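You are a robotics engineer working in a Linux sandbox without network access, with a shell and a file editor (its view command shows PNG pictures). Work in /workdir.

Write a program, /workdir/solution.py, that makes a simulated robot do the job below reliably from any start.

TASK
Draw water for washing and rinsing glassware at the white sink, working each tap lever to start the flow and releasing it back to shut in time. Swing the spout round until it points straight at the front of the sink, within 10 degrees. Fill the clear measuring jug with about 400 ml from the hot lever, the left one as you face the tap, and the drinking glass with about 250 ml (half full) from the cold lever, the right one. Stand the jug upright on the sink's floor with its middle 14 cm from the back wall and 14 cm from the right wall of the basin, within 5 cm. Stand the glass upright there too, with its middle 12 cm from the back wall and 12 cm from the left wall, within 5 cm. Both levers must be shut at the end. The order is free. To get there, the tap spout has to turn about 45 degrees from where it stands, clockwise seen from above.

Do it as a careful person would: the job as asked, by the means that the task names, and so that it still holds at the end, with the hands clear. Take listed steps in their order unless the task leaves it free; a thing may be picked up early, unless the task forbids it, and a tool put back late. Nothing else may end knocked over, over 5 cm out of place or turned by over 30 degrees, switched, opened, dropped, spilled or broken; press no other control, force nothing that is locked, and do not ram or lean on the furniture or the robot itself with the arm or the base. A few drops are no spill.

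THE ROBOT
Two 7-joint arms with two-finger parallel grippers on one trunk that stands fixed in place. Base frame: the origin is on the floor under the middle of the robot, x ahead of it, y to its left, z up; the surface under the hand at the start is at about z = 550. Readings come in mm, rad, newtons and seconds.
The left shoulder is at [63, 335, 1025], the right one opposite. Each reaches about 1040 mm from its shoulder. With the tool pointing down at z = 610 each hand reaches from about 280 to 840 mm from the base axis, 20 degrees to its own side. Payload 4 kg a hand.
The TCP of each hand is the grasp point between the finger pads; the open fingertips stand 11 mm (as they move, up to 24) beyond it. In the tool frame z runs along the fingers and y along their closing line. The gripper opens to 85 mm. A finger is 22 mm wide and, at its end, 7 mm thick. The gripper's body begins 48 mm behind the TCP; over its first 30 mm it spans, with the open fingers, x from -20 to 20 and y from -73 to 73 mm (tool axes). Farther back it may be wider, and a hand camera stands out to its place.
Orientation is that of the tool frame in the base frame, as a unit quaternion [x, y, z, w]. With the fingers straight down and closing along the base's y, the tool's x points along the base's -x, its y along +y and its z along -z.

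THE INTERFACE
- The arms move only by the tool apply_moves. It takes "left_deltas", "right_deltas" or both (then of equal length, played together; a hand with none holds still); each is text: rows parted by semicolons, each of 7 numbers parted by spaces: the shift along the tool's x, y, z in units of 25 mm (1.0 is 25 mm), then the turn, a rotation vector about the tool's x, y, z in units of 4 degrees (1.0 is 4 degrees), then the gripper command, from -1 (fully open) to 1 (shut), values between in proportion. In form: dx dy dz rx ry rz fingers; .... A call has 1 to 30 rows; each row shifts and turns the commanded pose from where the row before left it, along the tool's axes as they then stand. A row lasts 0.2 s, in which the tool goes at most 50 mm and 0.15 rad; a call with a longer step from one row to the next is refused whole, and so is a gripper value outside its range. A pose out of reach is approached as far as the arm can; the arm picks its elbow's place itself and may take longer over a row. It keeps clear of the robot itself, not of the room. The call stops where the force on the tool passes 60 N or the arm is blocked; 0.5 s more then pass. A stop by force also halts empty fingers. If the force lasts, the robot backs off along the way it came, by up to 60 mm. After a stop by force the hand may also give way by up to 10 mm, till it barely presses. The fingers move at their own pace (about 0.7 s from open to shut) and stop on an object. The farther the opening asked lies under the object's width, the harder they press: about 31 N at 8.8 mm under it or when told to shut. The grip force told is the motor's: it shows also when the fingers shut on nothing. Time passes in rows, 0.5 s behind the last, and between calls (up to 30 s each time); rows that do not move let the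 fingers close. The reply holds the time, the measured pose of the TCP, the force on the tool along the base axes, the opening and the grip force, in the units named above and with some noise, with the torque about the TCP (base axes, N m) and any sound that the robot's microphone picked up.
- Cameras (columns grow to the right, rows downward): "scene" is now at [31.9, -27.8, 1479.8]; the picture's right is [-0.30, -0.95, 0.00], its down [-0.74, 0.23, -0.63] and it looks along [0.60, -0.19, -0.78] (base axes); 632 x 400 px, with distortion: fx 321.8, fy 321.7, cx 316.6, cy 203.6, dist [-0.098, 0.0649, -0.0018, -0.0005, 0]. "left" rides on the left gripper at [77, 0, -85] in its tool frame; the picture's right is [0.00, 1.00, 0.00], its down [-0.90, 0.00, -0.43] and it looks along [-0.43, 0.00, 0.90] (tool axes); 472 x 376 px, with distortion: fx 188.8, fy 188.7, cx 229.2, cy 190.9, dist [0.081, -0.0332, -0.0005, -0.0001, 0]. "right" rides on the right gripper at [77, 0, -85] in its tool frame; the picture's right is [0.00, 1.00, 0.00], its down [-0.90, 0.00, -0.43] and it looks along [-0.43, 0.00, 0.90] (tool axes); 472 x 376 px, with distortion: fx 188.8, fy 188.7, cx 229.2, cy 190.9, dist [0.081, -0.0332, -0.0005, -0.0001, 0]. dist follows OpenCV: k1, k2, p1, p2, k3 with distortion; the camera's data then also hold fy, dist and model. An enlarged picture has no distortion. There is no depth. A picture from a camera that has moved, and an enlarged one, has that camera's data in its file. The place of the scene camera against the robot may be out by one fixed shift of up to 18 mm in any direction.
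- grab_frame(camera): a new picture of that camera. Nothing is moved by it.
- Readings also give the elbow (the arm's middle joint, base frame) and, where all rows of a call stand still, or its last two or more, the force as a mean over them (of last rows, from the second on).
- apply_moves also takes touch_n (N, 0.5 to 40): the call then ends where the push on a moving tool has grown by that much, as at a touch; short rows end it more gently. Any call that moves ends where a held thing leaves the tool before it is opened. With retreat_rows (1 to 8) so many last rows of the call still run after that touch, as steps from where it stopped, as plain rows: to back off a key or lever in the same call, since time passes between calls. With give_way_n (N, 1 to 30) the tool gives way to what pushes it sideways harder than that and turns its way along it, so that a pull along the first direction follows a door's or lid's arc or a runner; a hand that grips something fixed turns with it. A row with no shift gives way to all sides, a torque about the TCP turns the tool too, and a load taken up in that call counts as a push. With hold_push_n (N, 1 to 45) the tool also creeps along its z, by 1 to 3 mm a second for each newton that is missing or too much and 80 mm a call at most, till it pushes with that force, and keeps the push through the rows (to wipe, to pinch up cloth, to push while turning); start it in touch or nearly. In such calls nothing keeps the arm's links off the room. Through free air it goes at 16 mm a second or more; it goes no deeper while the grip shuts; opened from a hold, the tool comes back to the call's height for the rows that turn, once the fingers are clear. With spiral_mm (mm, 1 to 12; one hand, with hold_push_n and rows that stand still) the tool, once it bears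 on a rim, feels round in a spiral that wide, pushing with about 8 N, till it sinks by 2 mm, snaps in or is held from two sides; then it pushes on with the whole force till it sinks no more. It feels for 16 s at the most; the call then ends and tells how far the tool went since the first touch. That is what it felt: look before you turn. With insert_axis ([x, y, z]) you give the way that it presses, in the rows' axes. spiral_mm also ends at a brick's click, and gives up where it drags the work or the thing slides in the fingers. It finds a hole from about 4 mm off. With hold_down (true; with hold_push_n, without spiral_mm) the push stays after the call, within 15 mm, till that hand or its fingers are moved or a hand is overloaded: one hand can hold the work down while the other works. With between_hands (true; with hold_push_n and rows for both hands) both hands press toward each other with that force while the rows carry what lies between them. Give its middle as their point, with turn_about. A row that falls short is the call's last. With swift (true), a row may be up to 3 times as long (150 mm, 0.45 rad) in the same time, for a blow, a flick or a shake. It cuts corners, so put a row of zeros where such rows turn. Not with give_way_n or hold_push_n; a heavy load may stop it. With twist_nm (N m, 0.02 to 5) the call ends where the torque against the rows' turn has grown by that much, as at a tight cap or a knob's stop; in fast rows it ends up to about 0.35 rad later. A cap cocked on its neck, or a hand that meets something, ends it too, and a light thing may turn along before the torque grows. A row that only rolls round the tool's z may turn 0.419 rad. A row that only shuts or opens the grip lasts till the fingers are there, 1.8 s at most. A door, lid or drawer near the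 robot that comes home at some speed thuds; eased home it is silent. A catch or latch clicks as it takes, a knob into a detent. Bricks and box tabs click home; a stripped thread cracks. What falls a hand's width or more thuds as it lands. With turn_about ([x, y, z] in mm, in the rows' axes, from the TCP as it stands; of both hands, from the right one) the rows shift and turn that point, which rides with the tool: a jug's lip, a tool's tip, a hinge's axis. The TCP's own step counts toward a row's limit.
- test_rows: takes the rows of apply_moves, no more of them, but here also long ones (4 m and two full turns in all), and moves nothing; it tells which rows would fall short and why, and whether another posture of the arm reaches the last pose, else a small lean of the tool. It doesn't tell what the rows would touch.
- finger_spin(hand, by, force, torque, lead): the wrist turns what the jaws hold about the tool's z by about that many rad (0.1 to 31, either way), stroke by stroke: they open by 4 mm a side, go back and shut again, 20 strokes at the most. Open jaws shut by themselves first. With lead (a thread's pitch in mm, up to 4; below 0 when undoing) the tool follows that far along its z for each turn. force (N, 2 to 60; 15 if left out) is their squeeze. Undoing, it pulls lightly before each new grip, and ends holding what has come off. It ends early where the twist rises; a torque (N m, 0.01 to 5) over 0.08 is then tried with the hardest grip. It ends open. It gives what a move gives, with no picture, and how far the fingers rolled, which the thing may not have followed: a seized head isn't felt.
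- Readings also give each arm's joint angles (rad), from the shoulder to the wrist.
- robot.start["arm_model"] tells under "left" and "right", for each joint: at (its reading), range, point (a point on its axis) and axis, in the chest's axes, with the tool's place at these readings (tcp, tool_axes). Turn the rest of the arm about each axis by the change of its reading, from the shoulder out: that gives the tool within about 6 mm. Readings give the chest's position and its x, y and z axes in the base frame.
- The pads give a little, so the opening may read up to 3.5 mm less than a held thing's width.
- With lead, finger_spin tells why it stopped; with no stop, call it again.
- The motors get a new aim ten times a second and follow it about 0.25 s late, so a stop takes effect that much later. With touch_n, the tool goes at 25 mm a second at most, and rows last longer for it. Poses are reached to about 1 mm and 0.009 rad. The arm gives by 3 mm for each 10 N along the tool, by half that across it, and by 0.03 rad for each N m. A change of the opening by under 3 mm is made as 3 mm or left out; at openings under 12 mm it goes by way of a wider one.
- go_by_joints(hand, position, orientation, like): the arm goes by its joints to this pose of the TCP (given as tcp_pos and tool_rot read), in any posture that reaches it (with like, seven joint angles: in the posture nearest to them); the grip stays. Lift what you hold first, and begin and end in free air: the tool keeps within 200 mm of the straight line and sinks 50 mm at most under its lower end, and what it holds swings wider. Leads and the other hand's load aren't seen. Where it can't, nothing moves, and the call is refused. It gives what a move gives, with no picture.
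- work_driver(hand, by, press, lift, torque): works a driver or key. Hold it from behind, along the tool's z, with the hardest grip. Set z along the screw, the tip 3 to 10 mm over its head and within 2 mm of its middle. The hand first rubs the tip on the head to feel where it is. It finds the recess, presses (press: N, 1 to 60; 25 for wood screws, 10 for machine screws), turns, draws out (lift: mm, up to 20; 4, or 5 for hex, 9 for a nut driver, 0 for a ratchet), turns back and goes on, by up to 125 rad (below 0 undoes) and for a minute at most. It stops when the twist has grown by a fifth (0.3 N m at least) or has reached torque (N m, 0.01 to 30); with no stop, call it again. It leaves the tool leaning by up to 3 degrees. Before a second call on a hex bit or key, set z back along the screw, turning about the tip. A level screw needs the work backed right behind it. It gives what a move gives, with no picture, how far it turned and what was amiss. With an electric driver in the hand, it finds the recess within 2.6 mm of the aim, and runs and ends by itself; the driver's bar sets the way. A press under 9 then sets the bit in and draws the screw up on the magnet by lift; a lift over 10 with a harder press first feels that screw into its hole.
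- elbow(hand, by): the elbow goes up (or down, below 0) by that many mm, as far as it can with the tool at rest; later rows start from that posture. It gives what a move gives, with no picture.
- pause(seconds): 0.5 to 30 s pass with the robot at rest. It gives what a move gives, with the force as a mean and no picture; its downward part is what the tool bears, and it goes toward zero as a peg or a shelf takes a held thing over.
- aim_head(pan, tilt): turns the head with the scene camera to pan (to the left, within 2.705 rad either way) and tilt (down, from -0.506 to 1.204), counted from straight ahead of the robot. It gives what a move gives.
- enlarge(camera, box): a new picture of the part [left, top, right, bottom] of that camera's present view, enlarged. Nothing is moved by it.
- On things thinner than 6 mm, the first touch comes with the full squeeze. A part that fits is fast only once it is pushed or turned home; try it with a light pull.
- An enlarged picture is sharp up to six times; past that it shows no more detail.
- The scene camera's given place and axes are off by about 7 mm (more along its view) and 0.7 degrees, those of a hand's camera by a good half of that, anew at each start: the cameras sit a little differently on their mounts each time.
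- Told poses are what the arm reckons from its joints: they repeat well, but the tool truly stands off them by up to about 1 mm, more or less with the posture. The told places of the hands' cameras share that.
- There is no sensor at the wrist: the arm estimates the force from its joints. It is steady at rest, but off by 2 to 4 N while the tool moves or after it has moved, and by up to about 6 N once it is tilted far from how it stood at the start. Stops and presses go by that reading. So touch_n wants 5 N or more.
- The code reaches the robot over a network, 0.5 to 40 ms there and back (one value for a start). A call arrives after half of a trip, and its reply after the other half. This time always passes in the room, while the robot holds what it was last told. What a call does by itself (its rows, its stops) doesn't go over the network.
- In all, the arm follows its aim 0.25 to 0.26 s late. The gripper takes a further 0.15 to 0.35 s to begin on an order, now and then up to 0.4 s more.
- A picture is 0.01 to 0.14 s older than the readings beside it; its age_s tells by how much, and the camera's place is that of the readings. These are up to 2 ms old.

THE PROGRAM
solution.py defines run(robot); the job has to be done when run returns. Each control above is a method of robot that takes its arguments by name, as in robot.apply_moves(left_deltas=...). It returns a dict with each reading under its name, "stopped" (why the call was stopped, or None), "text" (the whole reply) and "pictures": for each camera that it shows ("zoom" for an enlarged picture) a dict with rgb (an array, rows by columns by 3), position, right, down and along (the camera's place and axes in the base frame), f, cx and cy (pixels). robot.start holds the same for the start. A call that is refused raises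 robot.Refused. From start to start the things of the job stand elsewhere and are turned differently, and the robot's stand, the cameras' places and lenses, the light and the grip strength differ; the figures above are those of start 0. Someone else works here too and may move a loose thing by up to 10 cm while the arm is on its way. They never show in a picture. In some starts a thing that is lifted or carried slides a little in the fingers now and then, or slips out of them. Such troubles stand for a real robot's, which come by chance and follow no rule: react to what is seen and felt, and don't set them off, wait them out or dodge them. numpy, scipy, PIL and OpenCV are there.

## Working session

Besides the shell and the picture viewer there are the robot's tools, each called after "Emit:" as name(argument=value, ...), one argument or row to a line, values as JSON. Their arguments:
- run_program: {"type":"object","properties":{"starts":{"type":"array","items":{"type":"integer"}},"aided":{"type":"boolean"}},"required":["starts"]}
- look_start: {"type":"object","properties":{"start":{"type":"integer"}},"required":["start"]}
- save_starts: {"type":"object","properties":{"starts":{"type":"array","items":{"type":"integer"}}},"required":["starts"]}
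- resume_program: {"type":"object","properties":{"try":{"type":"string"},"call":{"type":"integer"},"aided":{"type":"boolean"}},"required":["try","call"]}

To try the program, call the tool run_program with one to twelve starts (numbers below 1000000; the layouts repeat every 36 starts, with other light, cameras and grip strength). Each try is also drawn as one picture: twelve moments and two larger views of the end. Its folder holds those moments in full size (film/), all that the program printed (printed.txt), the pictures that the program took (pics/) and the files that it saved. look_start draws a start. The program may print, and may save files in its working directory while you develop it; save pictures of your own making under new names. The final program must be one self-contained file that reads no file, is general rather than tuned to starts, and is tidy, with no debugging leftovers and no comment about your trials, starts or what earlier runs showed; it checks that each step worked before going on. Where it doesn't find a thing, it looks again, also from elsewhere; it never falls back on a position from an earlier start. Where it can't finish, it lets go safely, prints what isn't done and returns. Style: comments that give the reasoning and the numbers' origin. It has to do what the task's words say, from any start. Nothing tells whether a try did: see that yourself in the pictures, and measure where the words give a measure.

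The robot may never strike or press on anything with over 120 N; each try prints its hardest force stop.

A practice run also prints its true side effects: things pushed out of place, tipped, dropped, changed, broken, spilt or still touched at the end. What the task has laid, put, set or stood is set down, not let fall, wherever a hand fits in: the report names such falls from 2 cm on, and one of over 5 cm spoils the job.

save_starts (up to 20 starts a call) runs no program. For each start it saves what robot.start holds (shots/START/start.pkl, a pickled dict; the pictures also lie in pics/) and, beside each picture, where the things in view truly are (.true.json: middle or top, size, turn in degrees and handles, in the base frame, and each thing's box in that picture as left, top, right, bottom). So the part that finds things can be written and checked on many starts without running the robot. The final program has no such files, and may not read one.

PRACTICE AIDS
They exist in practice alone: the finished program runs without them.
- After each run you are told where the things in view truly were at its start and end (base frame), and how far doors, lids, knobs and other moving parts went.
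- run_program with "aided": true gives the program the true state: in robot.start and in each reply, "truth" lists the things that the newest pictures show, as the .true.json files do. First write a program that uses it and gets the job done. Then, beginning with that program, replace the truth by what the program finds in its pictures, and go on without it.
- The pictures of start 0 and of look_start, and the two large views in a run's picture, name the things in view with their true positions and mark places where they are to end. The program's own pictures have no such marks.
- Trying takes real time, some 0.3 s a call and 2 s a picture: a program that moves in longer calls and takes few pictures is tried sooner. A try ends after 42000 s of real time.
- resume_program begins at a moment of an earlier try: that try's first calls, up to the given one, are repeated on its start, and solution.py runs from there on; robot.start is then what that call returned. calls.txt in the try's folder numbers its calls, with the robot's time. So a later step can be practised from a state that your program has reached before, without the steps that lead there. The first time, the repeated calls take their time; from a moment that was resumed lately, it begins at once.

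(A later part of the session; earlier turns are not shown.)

```bash
cd /workdir && cat build.sh && wc -l src/*.py && cat src/a_head.py src/b_plan.py
```

```text
#!/bin/bash
cd /workdir/src; cat a_head.py b_plan.py c_see.py d_body.py e_job.py f_act.py $1 > ../solution.py; python -m py_compile ../solution.py
  161 src/a_head.py
  245 src/b_plan.py
   62 src/c_aid.py
  355 src/c_see.py
   81 src/d_body.py
  230 src/e_job.py
  265 src/f_act.py
   97 src/z_dev.py
 1496 total
"""Draw water into a measuring jug and a drinking glass at a sink.

The spout is swung to the front first. Then one hand holds a vessel under it,
just off the floor, and weighs what comes in while the other hand works the
lever; the vessel is stood at its place afterwards.

Lengths are in mm and angles in degrees (joint angles in rad). Once the sink is
found, everything is in its frame: the origin lies under the basin's middle,
x points to the back wall, y to the left as one faces the tap, and z is the
height in the robot's base frame.
"""
from dataclasses import dataclass
from functools import cached_property

import cv2
import numpy as np
from scipy.spatial.transform import Rotation

HANDS = ("left", "right")
X, Y, Z = np.eye(3)

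# Measures of the sink and the tap.
FLOOR, RIM, BACK_WALL = 550., 862., 355.
BASIN = np.array([217., 252.])      # half the floor; the walls lean out above it
TAP = np.array([302., 0., 0.])      # the spout's upright axis
SPOUT_REACH, BEND_Z, OUTLET_Z, PIPE = 190., 1113.5, 1065., 11.5
AXLE = TAP + 910 * Z                # the levers tip forward about y through here
LEVER_FOOT, LEVER_TOP = np.array([302., 64., 920.]), np.array([302., 75., 990.])
DRAIN = np.array([27.5, 0., 0.])
VESSEL_TOP = 698.
# The room's wall on the right, and the nearest corner of the shelves before it.
SIDE_WALL, SHELF = -970., (-615., -515.)


class Trouble(Exception):
    """A step did not work; the job goes on from a fresh look."""


class NotSeen(Trouble):
    """Something was not found from where the cameras are."""


@dataclass
class Vessel:
    """What is known of the jug or the glass. Its own x points to the handle."""
    name: str
    wanted: float           # ml
    side: int               # of its lever: +1 left (hot), -1 right (cold)
    goal: np.ndarray        # for the middle of its bounding box
    middle: float           # of that box, from the body's axis along its x
    posts: np.ndarray       # x, radius of upright cylinders that cover it
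    pinch: float            # radius where a wall is pinched; 0: held round the body
    grip_z: float
    lift: float             # it is carried this low, so that a slip does it no harm
    opening: float
    held_width: tuple
    pose: np.ndarray = None     # x, y of the body's axis, and yaw
    ml: float = 0.

    def off_goal(self):
        middle = self.pose[:2] + self.middle * heading(self.pose[2])[:2]
        return np.linalg.norm(middle - self.goal)

    def filled(self):
        return self.ml > .93 * self.wanted


def make_vessels():
    # The goals are the task's distances from the back and the side walls.
    jug = Vessel("jug", 400., +1, (BASIN - 140) * [1, -1], 15.,
                 np.array([[0, 61], [-60, 13], [72, 12], [90, 12]]),
                 pinch=57., grip_z=678., lift=26., opening=40., held_width=(2., 9.))
    glass = Vessel("glass", 250., -1, BASIN - 120, 0., np.array([[0, 36]]),
                   pinch=0., grip_z=676., lift=18., opening=85., held_width=(62., 73.))
    return [glass, jug]


# ------------------------------------------------------------------ geometry

def other(hand):
    return HANDS[1 - HANDS.index(hand)]


def unit(v):
    return v / (np.linalg.norm(v, axis=-1, keepdims=True) + 1e-9)


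def wrap(degrees):
    return (degrees + 180) % 360 - 180


def spin(axis, degrees):
    """Rotation matrices about one axis, for any array of angles."""
    k = np.cross(np.eye(3), axis)
    a = np.radians(degrees)[..., None, None]
    return np.eye(3) + np.sin(a) * k + (1 - np.cos(a)) * (k @ k)


def heading(degrees):
    return spin(Z, degrees)[..., 0]


def apply(R, v):
    return (R @ v[..., None])[..., 0]


def turn_between(R, S):
    """Rotation vectors (rad, in the outer frame) that take the axes R to S."""
    D = S @ R.swapaxes(-1, -2)
    sine = (D[..., [2, 0, 1], [1, 2, 0]] - D[..., [1, 2, 0], [2, 0, 1]]) / 2
    cosine = (np.trace(D, axis1=-2, axis2=-1) - 1) / 2
    return unit(sine) * np.arctan2(np.linalg.norm(sine, axis=-1), cosine)[..., None]


def tool_axes(azimuth, tilt):
    """Fingers down and closing level, leant by tilt toward the azimuth.

    The hand's camera is on the low side for a positive tilt.
    """
    return spin(Z, azimuth) @ spin(Y, -tilt) @ np.diag([-1., 1., -1.])


def axes_across(z, rod):
    """Tool axes with the fingers along z, closing square to a rod."""
    y = unit(np.cross(z, rod))
    return np.stack([np.cross(y, z), y, z], -1)


def between(keys, steps):
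    """Even steps through the keys, which run along the last axis but one."""
    n = keys.shape[-2]
    at = np.linspace(0, n - 1, (n - 1) * steps + 1)
    return np.maximum(0, 1 - np.abs(at[:, None] - np.arange(n))) @ keys


def outlet(angle):
    """The point under the spout's mouth; angle 0 is straight at the front."""
    return TAP - SPOUT_REACH * heading(angle)


def spout_line(angle):
    """The pipe's middle line: riser, half circle, mouth."""
    a, r = np.radians(np.linspace(0, 180, 17)), SPOUT_REACH / 2
    bend = np.c_[r * np.cos(a) - r, 0 * a, BEND_Z + r * np.sin(a)]
    line = np.vstack([[0, 0, 945], bend, [-SPOUT_REACH, 0, OUTLET_Z]])
    return line @ spin(Z, angle).T + TAP


class Frame:
    """A level frame with its origin at x, y of the base frame."""

    def __init__(self, x=0., y=0., yaw=0.):
        self.origin, self.yaw, self.axes = np.array([x, y, 0.]), yaw, spin(Z, yaw)

    def inward(self, points):
        return (np.asarray(points, float) - self.origin) @ self.axes

    def outward(self, points):
        return points @ self.axes.T + self.origin


# ------------------------------------------------------- arms and obstacles

def hand_balls(opening):
    """Balls (x, y, z, radius; tool frame) round the fingers, the gripper's
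    body, the camera and its box."""
    w = opening
    finger = [(w / 2 + 4, 13 - w / 7, 11), (w / 2 + 10, -15 - w / 9, 16),
              (w / 4 + 32, -42 - w / 12, 21), (45, -76, 23)]
    fingers = [(0, s * y, z, r) for s in (1, -1) for y, z, r in finger]
    body = [(0, 0, -75, 27)] + [(0, 0, z, 43) for z in (-105, -145, -190, -230, -270)]
    camera = [(82, 0, -97, 25), (56, 25, -157, 28), (56, -25, -157, 28)]
    return np.array(fingers + body + camera, float)


def carried(balls, p, R):
    """Centres of tool-frame balls at the tool poses p, R."""
    return balls[..., :3] @ R.swapaxes(-1, -2) + p[..., None, :]


class Arm:
    """Kinematics of one arm in a given frame, for many postures at once."""

    # Radii of balls from the wrist to the elbow, then on toward the shoulder.
    LINK_RADII = np.array([58, 50, 50, 50, 55, 78, 60, 58, 58.])

    def __init__(self, start, hand, frame):
        model = start["arm_model"][hand]
        chest = np.array(start["chest axes"])
        self.at = np.array(model["at"])
        self.low, self.high = np.array(model["range"]).T
        self.points = frame.inward(model["point"] @ chest + start["chest position"])
        self.tcp = frame.inward(model["tcp"] @ chest + start["chest position"])
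        self.axes = unit(model["axis"] @ chest @ frame.axes)
        self.tool = (model["tool_axes"] @ chest @ frame.axes).T

    def forward(self, q):
        """TCP, tool axes, joint points and joint axes for postures q."""
        R, shift = np.eye(3), np.zeros(q.shape[:-1] + (3,))
        points, axes = np.zeros((2,) + q.shape + (3,))
        for i in range(7):
            points[..., i, :] = R @ self.points[i] + shift
            axes[..., i, :] = R @ self.axes[i]
            R = R @ spin(self.axes[i], np.degrees(q[..., i] - self.at[i]))
            shift = points[..., i, :] - R @ self.points[i]
        return R @ self.tcp + shift, R @ self.tool, points, axes

    def inverse(self, q, p, R, steps):
        """Postures at the poses p, R by the least joint motion from q, which is
        how the arm follows rows, and whether they get there. 300 mm weigh as
        much as one rad."""
        for _ in range(steps):
            tcp, tool, points, axes = self.forward(q)
            miss = np.concatenate([(p - tcp) / 300, turn_between(tool, R)], -1)
            Jt = np.concatenate([np.cross(axes, tcp[..., None, :] - points) / 300, axes], -1)
            damped = Jt.swapaxes(-1, -2) @ Jt + 1e-3 * np.eye(6)
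            dq = (Jt @ np.linalg.solve(damped, miss[..., None]))[..., 0]
            dq /= np.maximum(1, 2 * np.abs(dq).max(-1, keepdims=True))
            q = np.clip(q + dq, self.low, self.high)
        return q, np.linalg.norm(miss, axis=-1) < .01

    def follow(self, q, p, R):
        """Postures along ways of poses (ways by steps), and which get through."""
        postures, through = [], True
        for k in range(p.shape[1]):
            q, there = self.inverse(q, p[:, k], R[:, k], 3)
            postures.append(q)
            through = through & there
        return np.stack(postures, 1), through

    def links(self, points):
        wrist, elbow, shoulder = (points[..., i, None, :] for i in (5, 3, 1))
        return np.concatenate([wrist + np.linspace(0, 1, 6)[:, None] * (elbow - wrist),
                               elbow + np.array([[.2], [.4], [.6]]) * (shoulder - elbow)], -2)

    def balls(self, q):
        """Balls round the whole arm in one posture, with the fingers open."""
        p, R, points, _ = self.forward(q)
        hand = hand_balls(85)
        base = between(points[[0, 1, 3]], 5)[:7]
        return np.vstack([np.c_[carried(hand, p, R), hand[:, 3]],
                          np.c_[self.links(points), self.LINK_RADII],
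                          np.c_[base, np.full(len(base), 62)]])

    def clearance(self, q, room, opening):
        """Room (mm) left round the hand and round the links at postures q."""
        p, R, points, _ = self.forward(q)
        hand, links = hand_balls(opening), self.links(points)
        centres = carried(hand, p, R)
        # The hand can fold back on to its own shoulder and upper arm.
        own = between(points[..., [0, 1, 3], :], 2)[..., None, :4, :]
        fold = np.linalg.norm(centres[..., None, :] - own, axis=-1).min(-1) - hand[:, 3] - 60
        return (np.minimum(room.clearance(centres, hand[:, 3]), fold.min(-1)),
                room.clearance(links, self.LINK_RADII))


def prism(beside, above):
    """Signed distance to a solid, from those to its outline and to its top."""
    return (np.hypot(np.maximum(beside, 0), np.maximum(above, 0))
            + np.minimum(np.maximum(beside, above), 0))


def beside_box(points, middle, half, corner=25.):
    d = np.abs(points[..., :2] - middle) - half + corner
    return prism(d[..., 0], d[..., 1]) - corner


@dataclass
class Room:
    """What a hand has to keep clear of, besides the sink and the wall."""
    frame: Frame
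    floor: float
    posts: np.ndarray       # upright cylinders: x, y, radius, top
    balls: np.ndarray       # x, y, z, radius

    def clearance(self, centres, radii):
        """The least gap of each set of balls (along the last axis but one)."""
        centres = centres.astype(np.float32)
        x, y, z = np.moveaxis(centres, -1, 0)
        wall = np.maximum(-beside_box(centres, 0, BASIN), beside_box(centres, (50, 0), (300, 282)))
        # The robot's chest is a plate under the shoulders, and the arms stay
        # out of the unseen space behind it.
        from_base = self.frame.outward(centres)
        chest = beside_box(from_base, 0, (140, 400))
        gap = np.minimum.reduce([prism(wall, z - RIM), z - self.floor, BACK_WALL - x,
                                 y - SIDE_WALL, prism(x - SHELF[0], y - SHELF[1]),
                                 prism(chest, z - 900), from_base[..., 0] + 170])
        for px, py, radius, top in self.posts.astype(np.float32):
            gap = np.minimum(gap, prism(np.hypot(x - px, y - py) - radius, z - top))
        for bx, by, bz, radius in self.balls.astype(np.float32):
            gap = np.minimum(gap, np.sqrt((x - bx)**2 + (y - by)**2 + (z - bz)**2) - radius)
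        return (gap - radii).min(-1)


# ------------------------------------------------------------------ planning

# Gaps (mm) that a way must leave, and those beyond which more is no better.
# The hand's place is known to a few mm; the elbow strays more from the plan.
HAND_GAP, HAND_PLENTY, LINK_GAP, LINK_PLENTY = 7., 25., 18., 50.


@dataclass
class Way:
    """One planned run of tool poses, picked from many tried."""
    hand: str
    index: int              # which of those tried
    p: np.ndarray
    R: np.ndarray
    q: np.ndarray
    opening: float
    room: Room
    merit: float


def short_of(value, plenty, least):
    """0 with plenty, 1 at the least that will do, and infinite below that."""
    lack = np.maximum(0, (plenty - value) / (plenty - least))
    return np.where(lack > 1, np.inf, lack**2)


def hand_clearance(room, p, R, opening):
    balls = hand_balls(opening)
    return room.clearance(carried(balls, p, R), balls[:, 3]).min(-1)


def best_ways(hand, arm, now, room, p, R, opening, cost, rng):
    """Rank ways of tool poses (ways by steps) for one arm, best first.

    Each is tried from the present posture and from random ones, since the
    posture in which the arm starts a way settles where its elbow goes.
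    """
    cost = cost + 2 * short_of(hand_clearance(room, p, R, opening), HAND_PLENTY, HAND_GAP)
    usable = np.flatnonzero(np.isfinite(cost))
    if not len(usable):
        return []
    chance = np.exp(-cost[usable])
    picks = rng.choice(usable, 2500, p=chance / chance.sum())
    spread = rng.uniform(0, 1, (len(picks), 1)) * [.9, .7, 1.2, .6, 2., 1.5, 2.5]
    seeds = np.clip(now + spread * rng.normal(size=spread.shape), arm.low + .3, arm.high - .3)
    q, there = arm.inverse(seeds, p[picks, 0], R[picks, 0], 25)
    there &= arm.clearance(q, room, opening)[1] > LINK_GAP
    picks, q = picks[there], q[there]
    q, through = arm.follow(q, p[picks], R[picks])
    cost = (cost[picks] + np.where(through, 0, np.inf) + awkwardness(arm, q)
            + .12 * np.linalg.norm((q[:, 0] - now) * JOINT_WEIGHT, axis=1))
    best = [i for i in np.argsort(cost)[:250] if np.isfinite(cost[i])]
    if not best:
        return []
    hand_gap, link_gap = arm.clearance(q[best], room, opening)
    cost[best] += (2 * short_of(link_gap.min(1), LINK_PLENTY, LINK_GAP)
                   + np.where(hand_gap.min(1) > HAND_GAP - 2, 0, np.inf))
    return [Way(hand, picks[i], p[picks[i]], R[picks[i]], q[i], opening, room, -cost[i])
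            for i in sorted(best, key=lambda i: cost[i]) if np.isfinite(cost[i])]


def awkwardness(arm, q):
    """The cost of runs of postures. Near a joint's limit, a straight wrist
    (joint 6) or a straight elbow (joint 4), and with the elbow low, the arm
    swings its elbow in ways that can't be foreseen."""
    elbow_z = arm.forward(q[:, ::3])[2][..., 3, 2]
    return (short_of(np.minimum(q - arm.low, arm.high - q).min((1, 2)), .6, .2)
            + 1.5 * short_of(np.abs(q[..., 5]).min(1), .9, .35)
            + short_of(q[..., 3].min(1), .9, .4)
            + short_of(elbow_z.min(1), 1200, 1050)
            + .15 * np.linalg.norm(np.diff(q, axis=1), axis=2).sum(1))


JOINT_WEIGHT = np.array([1.5, 1.5, 1.2, 1.2, .8, .8, .5])   # by how much each swings


def joint_route(arm, start, end, room, opening, rng):
    """Postures to hop through from start to end, or None.

    The straight way is bent at three points, by chance and keeping what is
    better, till it leaves plenty of room or gets no better.
    """
    def gaps(routes, steps):
        hand_gap, link_gap = arm.clearance(between(routes, steps), room, opening)
        return np.minimum(hand_gap, link_gap - 10)

    route = between(np.array([start, end]), 4)
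    # Next to its ends a route can't have more room than the ends have.
    first, last = gaps(route[[0, -1]], 1)
    ramp = np.linspace(0, 120, 41)
    wanted = np.minimum(45, np.minimum(first + ramp, last + ramp[::-1]))
    bends = np.array([[0, 1, .6, .3, 0], [0, .5, 1, .5, 0], [0, .3, .6, 1, 0],
                      [0, 1, 0, 0, 0], [0, 0, 0, 1, 0]]).T
    for attempt in range(16):
        lack = (wanted - gaps(route, 10)).max()
        if lack < 5 + 1.5 * attempt:
            break
        size = rng.uniform(0, 1, (120, 1, 1))**2 * (rng.random((120, 5, 1)) < .4) * .7
        size[0] = 0
        routes = route + bends @ (size * rng.normal(size=(120, 5, 7)) / JOINT_WEIGHT)
        routes[:, 1:-1] = np.clip(routes[:, 1:-1], arm.low + .1, arm.high - .1)
        lack = np.maximum(0, wanted - gaps(routes, 10))
        length = np.linalg.norm(np.diff(routes, axis=1) * JOINT_WEIGHT, axis=2)
        route = routes[np.argmin(lack.max(1) + 3 * lack.mean(1) + 4 * (length**2).sum(1)**.5)]
    if gaps(route, 40).min() < min(15, first - 2, last - 2):
        return None
    if attempt == 0:
        route = route[[0, -1]]
    return [q for a, b in zip(route, route[1:]) for q in
            between(np.array([a, b]), 1 + int(np.abs((b - a) * JOINT_WEIGHT).max() / .7))[1:]]
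```

```bash
cd /workdir && cat src/c_see.py
```

```text
# -------------------------------------------------------------------- seeing
#
# Things are found by their outlines, since clear walls show little else. An
# outline is a table of short pieces: middle (3), run (3) and a radius by which
# the piece moves sideways, to the edge of a round body as the camera sees it.

def stroke(corners, piece=30, radius=0.):
    corners, rows = np.array(corners, float), []
    for a, b in zip(corners, corners[1:]):
        n = max(1, round(np.linalg.norm(b - a) / piece))
        rows += [[*a + (b - a) * (i + .5) / n, *(b - a) / n, radius] for i in range(n)]
    return np.array(rows)


def arc(radius, z, pieces, first=0, last=360):
    return radius * heading(np.linspace(first, last, pieces + 1)) + z * Z


def flanks(foot, top):
    """The two sides of a vessel with these radii at its foot and its top."""
    return np.array([[0, 0, FLOOR + 145 * s, 0, 0, 14, sign * (foot + s * (top - foot))]
                     for s in np.arange(.05, 1, .1) for sign in (1, -1)])


def rim_edge(x, y, corner):
    """Along the left side, the front and the right side of the sink's rim."""
    left = np.array([(x - corner, y, RIM), *arc(corner, RIM, 3, 90, 180) + (corner - x, y - corner, 0)])
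    return np.vstack([left, left[::-1] * [1, -1, 1]])


# The sink's edges run with their brighter side on the left, seen from above:
# the rim's top, the ledge, and both sides of the drain's black seal.
SINK = np.vstack([stroke(rim_edge(248, 279.5, 34)), stroke(rim_edge(239, 271, 24)[::-1]),
                  stroke([(255, -277, 859.5), (347, -277, 859.5), (347, 277, 859.5), (255, 277, 859.5)]),
                  stroke(arc(30, 554.5, 20)[::-1] + DRAIN), stroke(arc(20.5, 557.5, 12) + DRAIN)])
GLASS = np.vstack([stroke(arc(33, 696, 24)), stroke(arc(35, 555, 12)), flanks(35, 35)])
JUG_BODY = np.vstack([stroke(arc(59.5, 695, 32)), stroke(arc(50, 551, 16)), flanks(50, 59.5)])
JUG = np.vstack([stroke([(-72, 0, 695), (-68, 9, 695), *arc(59.5, 695, 26, 132, -132),
                         (-68, -9, 695), (-72, 0, 695)], 12), JUG_BODY[32:]]
                + [stroke([(60, y, 686), (89, y, 686), (97, y, 676), (101, y, 600)], 10) for y in (10, -10)])
# Both sides of the spout, which is darker than the wall, about its upright axis.
SPOUT = np.vstack([stroke((spout_line(0) - TAP)[1:][::way], 15, PIPE) for way in (1, -1)])
# The edges of the open finger pads, in the tool frame.
PADS = np.vstack([stroke(np.array(edge) * [1, side, 1], 3) for side in (1, -1) for edge in (
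    [(-10, 42.5, -28), (-10, 42.5, 7.3), (12, 42.5, 7.3), (12, 49.5, 7.3)],
    [(12, 43.5, 5), (12, 43.5, -30)], [(12, 49.5, 5), (12, 49.5, -28)])])
CAMERA = np.array([77., 0., -85.])      # a hand's camera, in the tool frame
DIRECTIONS = 12


def motions(poses):
    """Rotations and shifts for poses of x, y, yaw and, where given, a lift and
    tilts about x and y. The tilts are about the height of the sink's rim."""
    poses = np.pad(poses, ((0, 0), (0, 6 - poses.shape[1])))
    T = spin(X, poses[:, 4]) @ spin(Y, poses[:, 5]) @ spin(Z, poses[:, 2])
    return T, poses[:, [0, 1, 3]] + RIM * (Z - T[..., 2])


def placed(outline, poses):
    """An outline's pieces (poses by pieces): middles, runs and radii."""
    T, shift = motions(poses)
    T = T.swapaxes(1, 2)
    return outline[:, :3] @ T + shift[:, None], outline[:, 3:6] @ T, outline[:, 6]


class View:
    """A picture and its camera, in a frame."""

    def __init__(self, picture, frame, shift=0., shrink=1):
        self.eye = frame.inward(picture["position"]) + shift
        self.axes = np.array([picture[k] for k in ("right", "down", "along")]) @ frame.axes
        self.focal = picture["f"] / shrink
        self.centre = (np.array([picture["cx"], picture["cy"]]) + .5) / shrink - .5
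        self.k1, self.k2 = picture.get("dist", (0, 0))[:2]
        grey = cv2.resize(picture["rgb"].astype(np.float32).mean(2), None,
                          fx=1 / shrink, fy=1 / shrink, interpolation=cv2.INTER_AREA)
        self.grey = np.sqrt(grey + 4)       # evens out the grain
        self.size = np.array(grey.shape[::-1])

    def correct(self, seeming):
        """Move the camera so that a sink that seemed to be at a pose is in its place."""
        (T,), (shift,) = motions(seeming[None])
        self.eye, self.axes = (self.eye - shift) @ T, self.axes @ T
        return self

    @cached_property
    def slope(self):
        """The way in which the picture gets brighter. It is scaled by the grain
        and the clutter nearby, so that a faint edge counts nearly as much as a
        strong one."""
        slope = np.dstack(np.gradient(cv2.GaussianBlur(self.grey, (0, 0), 1))[::-1])
        size = np.linalg.norm(slope, axis=2)
        return slope / (cv2.GaussianBlur(size, (0, 0), 3) + 2 * np.median(size) + 1e-6)[..., None]

    @cached_property
    def lines(self):
        """For each direction a sheet that tells how much a pixel looks like an
        edge or a thin line, scaled like the slope; chance gives 0."""
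        y, x = np.mgrid[-9:10, -9:10].astype(np.float32)
        energy = []
        for a in np.arange(DIRECTIONS) * np.pi / DIRECTIONS:
            along, across = x * np.cos(a) + y * np.sin(a), y * np.cos(a) - x * np.sin(a)
            bell = np.exp(-(along / 3.5)**2 / 2 - across**2 / 2)
            ridge = bell * (across**2 - (bell * across**2).sum() / bell.sum())
            parts = [cv2.filter2D(self.grey, -1, kernel) for kernel in (bell * across, ridge)]
            energy.append(np.hypot(*[part / (np.median(np.abs(part)) + 1e-6) for part in parts]))
        energy = np.array(energy) / np.median(energy)
        energy /= cv2.GaussianBlur(energy.mean(0), (0, 0), 3) + 1
        return (energy - energy.mean()).astype(np.float32).reshape(-1, self.size[0])

    def pixels(self, points):
        q = (points - self.eye) @ self.axes.T
        xy = q[..., :2] / np.maximum(q[..., 2:], 1)
        r2 = np.minimum((xy**2).sum(-1, keepdims=True), 2.6)    # the lens model's range
        return xy * (1 + r2 * (self.k1 + r2 * self.k2)) * self.focal + self.centre

    def crossing(self, points, z):
        """Where the lines of sight to the points cross a height."""
        sight = points - self.eye
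        return self.eye[:2] + sight[..., :2] * (z - self.eye[2]) / sight[..., 2:]

    def project(self, middle, run, radius):
        """The pieces' places and directions in the picture."""
        if radius.any():
            middle = middle + radius[:, None] * unit(np.cross(run, middle - self.eye))
        a, b = self.pixels(middle - run / 2), self.pixels(middle + run / 2)
        return (a + b) / 2, unit(b - a)

    def contrast(self, pieces):
        """How much brighter it is on the pieces' left than on their right."""
        at, way = self.project(*pieces)
        slope = sample(self.slope, at)
        return (slope[..., 0] * way[..., 1] - slope[..., 1] * way[..., 0]).mean(-1)

    def support(self, pieces, in_basin=False):
        """The mean evidence for lines along the pieces, and the share of them
        that is seen. A piece that points at the camera shows nothing."""
        middle, run, _ = pieces
        at, way = self.project(*pieces)
        sheet = np.rint(np.arctan2(way[..., 1], way[..., 0]) * DIRECTIONS / np.pi) % DIRECTIONS
        evidence = sample(self.lines, at + sheet[..., None] * [0, self.size[1]])
        seen = (((at > 2) & (at < self.size - 3)).all(-1)
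                * np.linalg.norm(np.cross(unit(run), unit(middle - self.eye)), axis=-1))
        if in_basin:    # the drain's rings outdo anything clear in front of them
            seen *= np.linalg.norm(self.crossing(middle, FLOOR) - DRAIN[:2], axis=-1) > 50
            if self.eye[2] > RIM:
                seen *= (np.abs(self.crossing(middle, RIM)) < (235, 267)).all(-1)
        return np.stack([(evidence * seen).mean(-1), seen.mean(-1)])


def sample(image, at):
    return cv2.remap(image, at.astype(np.float32), None, cv2.INTER_LINEAR)


def lattice(centre, span, step):
    axes = [np.arange(-round(s / d), round(s / d) + 1) * d for s, d in zip(span, step)]
    return centre + np.stack(np.meshgrid(*axes, indexing="ij"), -1).reshape(-1, len(axes))


def scores(score, tried):
    return np.concatenate([score(tried[i:i + 500]) for i in range(0, len(tried), 500)])


def best_fit(score, centre, span, step):
    """The best parameters on a lattice, refined three times, and their score."""
    span, step = np.array(span, float), np.array(step, float)
    for _ in range(4):
        tried = lattice(centre, span, step)
        values = scores(score, tried)
        centre, span, step = tried[values.argmax()], step * (span > 0), step / 2
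    return centre, values.max()


def sink_score(view):
    # A seeming tilt is the camera's error, which is seldom over half a degree.
    return lambda poses: view.contrast(placed(SINK, poses)) - .02 * (poses[:, 4:]**2).sum(1)


def seeming_sink(coarse, fine):
    """The sink's pose as a camera has it, from a shrunk view and a full one.
    The cameras' told places are out by up to 30 mm."""
    pose, _ = best_fit(sink_score(coarse), np.zeros(4), [36, 36, 3, 24], [6, 6, 1.5, 8])
    pose = np.r_[pose, 0, 0]
    for _ in range(2):
        step = [1.5, 1.5, .2, 2, .3, .3]
        pose, score = best_fit(sink_score(fine), pose, step, step)
    return pose, score


def mount_error(picture, frame, p, R):
    """How far a hand's camera sits off its told place (tool frame), from where
    it sees the open finger pads."""
    view = View(picture, frame)
    return best_fit(lambda tried: view.support(
        ((PADS[:, :3] - tried[:, None]) @ R.T + p, PADS[:, 3:6] @ R.T, PADS[:, 6]))[0],
        np.zeros(3), [12] * 3, [1] * 3)


def vessel_score(views, outline):
    """Mean evidence for a vessel's poses; what is little seen is marked down."""
    def score(poses):
        pieces = placed(outline, poses)
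        evidence, seen = sum(view.support(pieces, True) for view in views)
        return evidence / (seen + .15 * len(views))
    return score


def find_vessel(views, vessel):
    """The best pose of a vessel on the floor, its score, and the score of the
    best rival place. The round body is searched for first, then the yaw."""
    body, whole = (JUG_BODY, JUG) if vessel.pinch else (GLASS, GLASS)
    tried = lattice(np.zeros(3), [*BASIN - vessel.posts[0, 1] + 18, 0], [3, 3, 1])
    values, found = scores(vessel_score(views, body), tried), []
    for _ in range(4):
        peak = tried[values.argmax()]
        values[np.linalg.norm(tried - peak, axis=1) < 20] = -np.inf
        found.append(best_fit(vessel_score(views, whole), peak, [4, 4, 180 * (vessel.pinch > 0)], [2, 2, 4]))
    found.sort(key=lambda fit: -fit[1])
    return *found[0], found[1][1]


def search_round(views, vessel):
    """A vessel's best pose close to its known one, the score there, and the
    best score at the other places to which someone might have moved it."""
    score = vessel_score(views, JUG if vessel.pinch else GLASS)
    tried = lattice(vessel.pose, [111, 111, 0], [3, 3, 1])
    tried = tried[(np.linalg.norm(tried - vessel.pose, axis=1) > 12)
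                  & (np.abs(tried[:, :2]) < BASIN - 25).all(1)]
    return *best_fit(score, vessel.pose, [6, 6, 0], [1.5, 1.5, 1]), scores(score, tried).max()


def find_spout(views):
    def score(angles):
        pieces = placed(SPOUT, np.c_[np.tile(TAP[:2], (len(angles), 1)), angles])
        return sum(view.contrast(pieces) for view in views)
    (angle,), contrast = best_fit(score, [0], [90], [1])
    return angle, contrast


def corners(middle, half):
    return lattice(np.array(middle, float), half, half)


def round_vessel(vessel, margin):
    return corners([*vessel.pose[:2], 625], [margin, margin, 75])


class Eyes:
    """The three cameras. Each long view is aligned on the sink itself, since
    the cameras sit a little off their told places."""

    def __init__(self, body):
        self.body, self.sightings, self.mount = body, [], {}
        for hand in HANDS:
            error, score = mount_error(body.readings["pictures"][hand], body.frame, *body.pose(hand))
            self.mount[hand] = error * (score > 1)

    def view(self, camera, picture, shrink=1):
        shift = self.body.pose(camera)[1] @ self.mount[camera] if camera in HANDS else 0.
        return View(picture, self.body.frame, shift, shrink)

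    def picture(self, camera):
        return self.body.call("grab_frame", camera=camera)["pictures"][camera]

    def enlarged(self, camera, whole, points):
        """The part of a camera's whole view that holds the points, or all of it."""
        at = np.clip(whole.pixels(points), 0, whole.size)
        box = [*at.min(0), *at.max(0)] if np.ptp(at, axis=0).min() > 20 else [0, 0, *whole.size]
        return self.body.call("enlarge", camera=camera, box=[int(v) for v in box])["pictures"]["zoom"]

    def align(self, cameras):
        """For those of the cameras that see the sink well: the sink's seeming
        pose, and aligned views of everything and of the sink."""
        aligned = {}
        for camera in cameras:
            whole = self.view(camera, self.picture(camera))
            picture = self.enlarged(camera, whole, corners([0, 0, 706], [260, 290, 156]))
            sink = self.view(camera, picture)
            seeming, score = seeming_sink(self.view(camera, picture, 2), sink)
            if score > .8:      # a clear view gives 1.1 to 1.6, chance 0.4
                aligned[camera] = seeming, whole.correct(seeming), sink.correct(seeming)
        return aligned

    def close_ups(self, aligned, points, shrink=1):
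        return [self.view(camera, self.enlarged(camera, whole, points), shrink).correct(seeming)
                for camera, (seeming, whole, _) in aligned.items()]

    def find_sink(self):
        """Set the frame from the head's view, turning the head if need be."""
        body = self.body
        for pan in (None, 0., .6, -.6):
            if pan is not None:
                body.call("aim_head", pan=pan, tilt=.85)
            view = View(self.picture("scene"), Frame(), shrink=3)
            pose, _ = best_fit(lambda poses: view.support(placed(SINK, poses))[0],
                               [550, 0, 0], [250, 330, 66], [12, 12, 3])
            body.set_frame(Frame(*pose))
            sight = body.frame.outward(np.array([100, 0, 800])) - view.eye
            body.call("aim_head", pan=float(np.arctan2(sight[1], sight[0])),
                      tilt=float(np.arctan2(-sight[2], np.hypot(*sight[:2]))))
            if self.align(["scene"]):
                return
        raise Trouble("the sink is not to be seen")

    def place_sink(self):
        """Set the frame by the hands' cameras. Their places are known to a mm
        by the pads, and aligning a view tells its place by the sink."""
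        body = self.body
        for hand, (seeming, whole, _) in self.align(HANDS).items():
            (T,), (shift,) = motions(seeming[None])
            self.sightings.append((body.frame.outward(T @ whole.eye + shift), whole.eye,
                                   body.frame.yaw + seeming[2]))
        if self.sightings:
            by_base, by_sink, yaw = (np.mean(column, 0) for column in zip(*self.sightings))
            body.set_frame(Frame(*(by_base - spin(Z, yaw) @ by_sink)[:2], yaw))
        return bool(self.sightings)

    def survey(self, vessels):
        """Find the vessels, and return the spout's angle."""
        aligned = self.align(["scene", *HANDS])
        if len(aligned) < 2:
            raise NotSeen("the sink is hidden")
        for vessel in vessels:
            vessel.pose = None
            pose, score, rival = find_vessel([sink for _, _, sink in aligned.values()], vessel)
            if score < max(.6, rival + .15):    # true fits give 0.8 to 2, chance 0.4
                raise NotSeen(f"the {vessel.name} is not to be seen standing in the basin")
            vessel.pose = pose
            if vessel.pinch:    # the faint handle wants a closer look
                views = self.close_ups(aligned, round_vessel(vessel, 105), 2)
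                vessel.pose, _ = best_fit(vessel_score(views, JUG), pose, [4, 4, 180], [2, 2, 3])
        views = [whole for _, whole, _ in aligned.values()]
        if "scene" in aligned:
            views[:1] = self.close_ups({"scene": aligned["scene"]}, corners([210, 0, 1070], [120, 200, 170]))
        angle, contrast = find_spout(views)
        if contrast < .5:
            raise NotSeen("the spout is not to be seen")
        return angle

    def look_closely(self, hand, vessel):
        """Refine a vessel's place from just above it, or notice that it has gone."""
        place, here, elsewhere = search_round([self.view(hand, self.picture(hand), 2)], vessel)
        if here < max(.4, elsewhere):
            raise Trouble(f"the {vessel.name} is no longer where it stood")
        vessel.pose = place

    def check(self, hand, vessel):
        """Notice if a vessel that a working hand has to pass has been moved.
        It may be hidden by that arm, so only a good fit elsewhere counts."""
        views = self.close_ups(self.align(["scene", other(hand)]), round_vessel(vessel, 160), 2)
        _, here, elsewhere = search_round(views + [self.view(hand, self.picture(hand), 2)], vessel)
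        if elsewhere > max(.5, here + .1):
            raise Trouble(f"the {vessel.name} has been moved")
```

```bash
cd /workdir && cat src/d_body.py src/e_job.py
```

```text
# ----------------------------------------------------------------- the robot

class Body:
    """The robot's controls and readings, in the sink's frame."""

    def __init__(self, robot):
        self.robot, self.readings = robot, dict(robot.start)
        self.opening = {hand: 85. for hand in HANDS}
        self.set_frame(Frame())

    def set_frame(self, frame):
        self.frame = frame
        self.arms = {hand: Arm(self.robot.start, hand, frame) for hand in HANDS}

    def call(self, control, **arguments):
        try:
            reply = getattr(self.robot, control)(**arguments)
        except self.robot.Refused as reason:
            raise Trouble(f"{control} was refused: {reason}") from None
        self.readings.update(reply)
        return reply

    def pose(self, hand):
        R = Rotation.from_quat(self.readings[hand + "_tool_rot"]).as_matrix()
        return self.frame.inward(self.readings[hand + "_tcp_pos"]), self.frame.axes.T @ R

    def joints(self, hand):
        return np.array(self.readings[hand + "_joint angles"], float)

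    def rows(self, hand, rows, **options):
        """Play rows of shift (mm) and turn (rad); tell why they were stopped."""
        fingers = 1 - 2 * self.opening[hand] / 85
        text = "; ".join(" ".join(f"{v:.4f}" for v in (*shift / 25, *np.degrees(turn) / 4, fingers))
                         for shift, turn in rows)
        return self.call("apply_moves", **{hand + "_deltas": text}, **options)["stopped"]

    def grip(self, hand, opening):
        """Set the fingers, and return the opening at which they stand."""
        if opening != self.opening[hand]:
            self.opening[hand] = opening
            self.rows(hand, np.zeros((1, 2, 3)))
        return self.readings[hand + "_width"]

    def move(self, hand, p, R, pace=20., **options):
        """Go through tool poses at pace mm a row; tell why it was stopped."""
        poses = []
        at, axes = self.pose(hand)
        for point, target in zip(np.reshape(p, (-1, 3)), np.reshape(R, (-1, 3, 3))):
            turn = turn_between(axes, target)
            n = 1 + int(max(np.linalg.norm(point - at), 250 * np.linalg.norm(turn)) / pace)
            poses += [(at + s * (point - at), Rotation.from_rotvec(s * turn).as_matrix() @ axes)
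                      for s in np.arange(1, n + 1) / n]
            at, axes = point, target
        for first in range(0, len(poses), 30):
            steps = [self.pose(hand)] + poses[first:first + 30]
            stopped = self.rows(hand, [((b - a) @ A, turn_between(A, B) @ A)
                                       for (a, A), (b, B) in zip(steps, steps[1:])], **options)
            if stopped:
                return stopped
        return None

    def reach(self, hand, p, R, **options):
        """A move that has to get through."""
        stopped = self.move(hand, p, R, **options)
        miss = np.linalg.norm(self.pose(hand)[0] - np.reshape(p, (-1, 3))[-1])
        if stopped or miss > 6:
            raise Trouble(f"the {hand} hand ended {miss:.0f} mm short ({stopped})")

    def hop(self, hand, q, p, R):
        quaternion = Rotation.from_matrix(self.frame.axes @ R).as_quat()
        reply = self.call("go_by_joints", hand=hand, position=self.frame.outward(p).tolist(),
                          orientation=quaternion.tolist(), like=q.tolist())
        if reply["stopped"]:
            raise Trouble(f"the {hand} arm was stopped ({reply['stopped']})")

    def load(self, hand, seconds=.5):
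        """The time and the downward force on a hand, as ml of water."""
        reply = self.call("pause", seconds=float(seconds))
        return reply["t"] - seconds / 2, -reply[hand + "_mean force"][2] / .00981


# ------------------------------------------------------------------- the job

HOVER = 65.     # over a grasp: puts all of the hand above the vessels' rims
LEVER_OPEN, LEVER_MOST = 22., 36.   # 22 degrees give some 15 ml/s, slow enough to weigh
SHUTTING_TIME = .85                 # s of full flow that run while the lever goes back
SPOUT_CLOSE_ENOUGH, PLACE_CLOSE_ENOUGH = 4., 25.    # under half of what the task allows
MOST_STEPS = 16                     # three or four do the job if nothing goes wrong


def vessel_posts(vessel):
    centres = vessel.pose[:2] + vessel.posts[:, :1] * heading(vessel.pose[2])[:2]
    return [(*centre, radius, VESSEL_TOP) for centre, radius in zip(centres, vessel.posts[:, 1])]


def lever_rod(side):
    return between(np.array([LEVER_FOOT, LEVER_TOP]) * [1, side, 1], 5)


def tipped(p, R, angle):
    """A hand's pose on a lever that is opened by angle."""
    T = spin(Y, -angle)
    return AXLE + apply(T, p - AXLE), T @ R


@dataclass
class Carry:
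    """A vessel's way: down to it, by its stops, down and away."""
    vessel: Vessel
    way: Way
    station: int        # the step of the way that is under the spout, or 0


class Job:
    def __init__(self, robot):
        self.body = Body(robot)
        self.eyes = Eyes(self.body)
        self.vessels = make_vessels()
        self.rng = np.random.default_rng(0)
        self.spout = None
        self.lookout = {}
        self.left_open = []     # levers that could not be brought back to their stop

    # -- planning

    def room(self, hand, floor=VESSEL_TOP, posts=(), other_q=None, leave_out=None):
        """The obstacles for one hand. With the floor at the vessels' rims it
        doesn't matter where these stand."""
        body = self.body
        angles = np.arange(-60, 61, 15.) if self.spout is None else [self.spout]
        parts = {"spout": (np.vstack([between(spout_line(a)[1:], 1) for a in angles]), PIPE + 3),
                 "axle": (AXLE + np.linspace(-66, 66, 7)[:, None] * Y, 18),
                 +1: (lever_rod(+1), 10), -1: (lever_rod(-1), 10),
                 "head": (body.frame.inward([[-20, 0, 1490]]), 125)}
        balls = [np.c_[centres, np.full(len(centres), radius)]
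                 for name, (centres, radius) in parts.items() if name != leave_out]
        if other_q is None:
            other_q = body.joints(other(hand))
        balls.append(body.arms[other(hand)].balls(other_q))
        fixed = [(*TAP[:2], 26, 945), (*TAP[:2], PIPE + 1, BEND_Z),
                 (300, 215, 60, 890),   # the plug lies on the ledge
                 (*body.frame.inward([-40, 0, 0])[:2], 70, 1450)]   # the robot's neck
        return Room(body.frame, floor, np.array(fixed + list(posts)), np.vstack(balls))

    def stream(self):
        return (*outlet(self.spout)[:2], 5, OUTLET_Z)

    def ways(self, hand, room, p, R, opening, cost=0.):
        return best_ways(hand, self.body.arms[hand], self.body.joints(hand), room,
                         p, R, opening, cost, self.rng)

    def plan_look(self, hand, eye, target, leeway):
        """A pose with the hand's camera near eye and the target in the part of
        its picture that the fingers leave free, 12 degrees off the tool's z."""
        shift = self.rng.normal(0, leeway, (600, 3))
        R = axes_across(unit(target - eye - shift), self.rng.normal(size=(600, 3))) @ spin(Y, 12)
        p = eye + shift - R @ CAMERA
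        ways = self.ways(hand, self.room(hand), p[:, None], R[:, None], 40,
                         .2 * ((shift / leeway)**2).sum(1))
        if not ways:
            raise Trouble(f"the {hand} hand has no place to look from")
        return ways[0]

    def plan_spout(self, hand):
        """Take the spout just over its mouth, from outside and at most 30
        degrees from above, which keeps the hand's camera off the bend. The
        pipe can turn between the fingers, so the hand need not face it squarely."""
        n, share = 800, np.r_[1, 1, np.linspace(1, 0, 10), 0, 0]
        skew = self.rng.uniform(-30, 30, (n, 2))
        azimuth = share * (self.spout + skew[:, :1]) + (1 - share) * skew[:, 1:]
        z = tool_axes(azimuth, self.rng.uniform(60, 95, (n, 1)))[..., 2]
        R = axes_across(z, self.rng.choice([-1, 1], (n, 1, 1)) * Z)
        back = np.r_[80, 40, np.zeros(10), 40, 80]
        # The last 0.8 degrees make up for the pipe's play between the fingers.
        angles = share * self.spout - (1 - share) * .8 * np.sign(self.spout)
        p = outlet(angles) + (OUTLET_Z + 30) * Z - back[:, None] * z
        return self.ways(hand, self.room(hand, leave_out="spout"), p, R, 70,
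                         .1 * ((skew / 30)**2).sum(1))

    def plan_lever(self, hand, side, other_q=None):
        """Pinch the lever's rod near its top, and tip it forward."""
        n, rod = 800, lever_rod(side)
        z = tool_axes(self.rng.uniform(-70, 70, n), self.rng.uniform(25, 90, n))[..., 2]
        R = axes_across(z, self.rng.choice([-1, 1], (n, 1)) * (rod[-1] - rod[0]))
        p = rod[4] - np.r_[70, 35, np.zeros(7)][:, None] * z[:, None]
        p, R = tipped(p, R[:, None], np.r_[0, 0, np.linspace(0, LEVER_MOST, 7)])
        room = self.room(hand, posts=[self.stream()], other_q=other_q, leave_out=side)
        return self.ways(hand, room, p, R, 40)

    def plan_carry(self, vessel, hand, fill, aside=False, ignore_other=False):
        """Ways to take a vessel to its goal: by the spout if fill, and to a
        spot near the goal that leaves the spout free if aside."""
        rng, n = self.rng, 12000
        rest = [post for v in self.vessels if v is not vessel and not ignore_other
                for post in vessel_posts(v)]
        room = self.room(hand, FLOOR, rest)
        azimuth = rng.uniform(-180, 180, n)
        side = rng.choice([-1, 1], n) * (vessel.pinch > 0)
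        tilt = rng.uniform(-1, 1, n) * (30 if vessel.pinch else 48)
        # The jug's wall leans out by 3.7 degrees, and the pinch leans with it.
        grasp = tool_axes(azimuth, tilt) @ spin(X, 3.7 * side)
        offset = vessel.pinch * side[:, None] * heading(azimuth + 90)
        cost = .5 * (tilt / 45)**2
        if vessel.pinch:    # keep the fingers off the handle and the lip
            from_handle = np.abs(wrap(azimuth + 90 * side - vessel.pose[2]))
            cost += short_of(from_handle, 55, 35) + short_of(180 - from_handle, 75, 60)

        # The vessel's x, y and turn at the start, the spout and the end.
        stops = np.zeros((n, 3 if fill else 2, 3))
        stops[:, 1:, 2] = np.cumsum(rng.normal(0, 55, stops[:, 1:, 2].shape), 1)
        end_yaw = vessel.pose[2] + stops[:, -1, 2]
        stops[:, 0, :2] = vessel.pose[:2]
        stops[:, -1, :2] = vessel.goal - vessel.middle * heading(end_yaw)[:, :2]
        if aside:
            astray = rng.normal(0, 60, (n, 2))
            stops[:, -1, :2] += astray
            apart = np.linalg.norm(stops[:, -1, :2] - outlet(0)[:2], axis=1)
            cost += (np.linalg.norm(astray, axis=1) / 80)**2 + 2 * short_of(apart, 175, 135)
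        if fill:    # the stream falls a fifth of the radius off the middle, away from the hand
            to_hand = apply(spin(Z, stops[:, 1, 2]), offset - 100 * grasp[..., 2])[:, :2]
            stops[:, 1, :2] = outlet(self.spout)[:2] + vessel.posts[0, 1] / 5 * unit(to_hand)

        def poses(keep, track, height):
            T = spin(Z, track[..., 2])
            axis = track * [1, 1, 0] + (vessel.grip_z + height)[:, None] * Z
            return axis + apply(T, offset[keep, None]), T @ grasp[keep, None], axis

        p, R, _ = poses(np.arange(n), stops, np.zeros(stops.shape[1]))
        gap = hand_clearance(room, p, R, vessel.opening)
        if fill:
            stream = Room(room.frame, 0, np.array([self.stream()]), np.zeros((0, 4)))
            gap = np.minimum(gap, hand_clearance(stream, p[:, 1:2], R[:, 1:2], vessel.held_width[1]) - 3)
        fit = cost + 2 * short_of(gap, HAND_PLENTY, HAND_GAP)
        keep = np.argsort(fit + rng.uniform(0, 1.5, n))[:1500]
        keep = keep[np.isfinite(fit[keep])]
        if not len(keep):
            return []

        # Between the stops the track may bend, to get round the other vessel.
        keep = np.resize(keep, 3000)
        keys = between(stops[keep], 2)
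        bend = rng.normal(size=keys[:, 1::2, :2].shape) * rng.uniform(0, 1, keys[:, 1::2, :1].shape)**2
        keys[:, 1::2, :2] += 110 * bend
        track = between(keys, 6)
        track = track[:, np.r_[0, 0, 0, np.arange(track.shape[1]), -1, -1, -1]]
        height = np.r_[HOVER, HOVER / 2, 0, np.full(track.shape[1] - 6, vessel.lift), 0, HOVER / 2, HOVER]
        p, R, axis = poses(keep, track, height)
        along = heading(vessel.pose[2] + track[:, 3:-3, None, 2])
        gap = room.clearance(axis[:, 3:-3, None] + vessel.posts[:, :1] * along, vessel.posts[:, 1])
        # It may stand against something at first, but must not get closer.
        gap += np.maximum(0, 16 - gap[:, :1]) * np.maximum(0, 1 - np.arange(gap.shape[1]) / 7)
        cost = (fit[keep] + 2 * short_of(gap.min(1), 25, 10)
                + np.linalg.norm(np.diff(track[..., :2], axis=1), axis=2).sum(1) / 400)
        return [Carry(vessel, way, 15 * fill) for way in self.ways(hand, room, p, R, vessel.opening, cost)]

    def plan_fill(self, vessel, ignore_other=False):
        """The best carry by the spout that leaves the other hand its lever."""
        hand = "left" if vessel.side < 0 else "right"
        carries = self.plan_carry(vessel, hand, True, ignore_other=ignore_other)
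        best, best_merit = None, -np.inf
        for carry in carries[:24:6]:
            levers = self.plan_lever(other(hand), vessel.side, carry.way.q[carry.station])
            if levers and carry.way.merit + levers[0].merit > best_merit:
                best, best_merit = carry, carry.way.merit + levers[0].merit
        return best

    def plan_shift(self, vessel, aside):
        carries = [carry for hand in HANDS for carry in self.plan_carry(vessel, hand, False, aside)[:1]]
        return max(carries, key=lambda carry: carry.way.merit, default=None)

    # -- moving

    def travel(self, way):
        """Go through free air to the start of a way, in its posture.

        Short hops keep the arm on the route that was checked. The arm may take
        a posture other than the one asked, so the rest is checked again then.
        """
        body, hand = self.body, way.hand
        arm, room = body.arms[hand], self.room(hand)
        body.grip(hand, way.opening)
        for _ in range(4):
            hops = joint_route(arm, body.joints(hand), way.q[0], room, way.opening, self.rng)
            if hops is None:
                continue
            for q in hops[:-1]:
                body.hop(hand, q, *arm.forward(q)[:2])
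                if np.abs(body.joints(hand) - q).max() > .15:
                    break
            else:
                body.hop(hand, way.q[0], way.p[0], way.R[0])
                break
        else:
            raise Trouble(f"the {hand} arm has no free route")
        q, through = arm.follow(body.joints(hand)[None], way.p[None], way.R[None])
        if len(way.p) > 1 and not (through[0] and np.abs(q[..., 5]).min() > .3
                                   and arm.clearance(q, way.room, way.opening)[1].min() > 10):
            raise Trouble(f"the {hand} arm took a posture that won't do")

    def withdraw(self, hand):
        """Go to the hand's lookout, high up and clear of everything."""
        way = self.lookout[hand]
        if np.linalg.norm(self.body.pose(hand)[0] - way.p[0]) > 15:
            self.travel(way)

    def back_off(self, hand, opening, distance):
        self.body.grip(hand, opening)
        p, R = self.body.pose(hand)
        self.body.move(hand, p - distance * R[:, 2], R)
```

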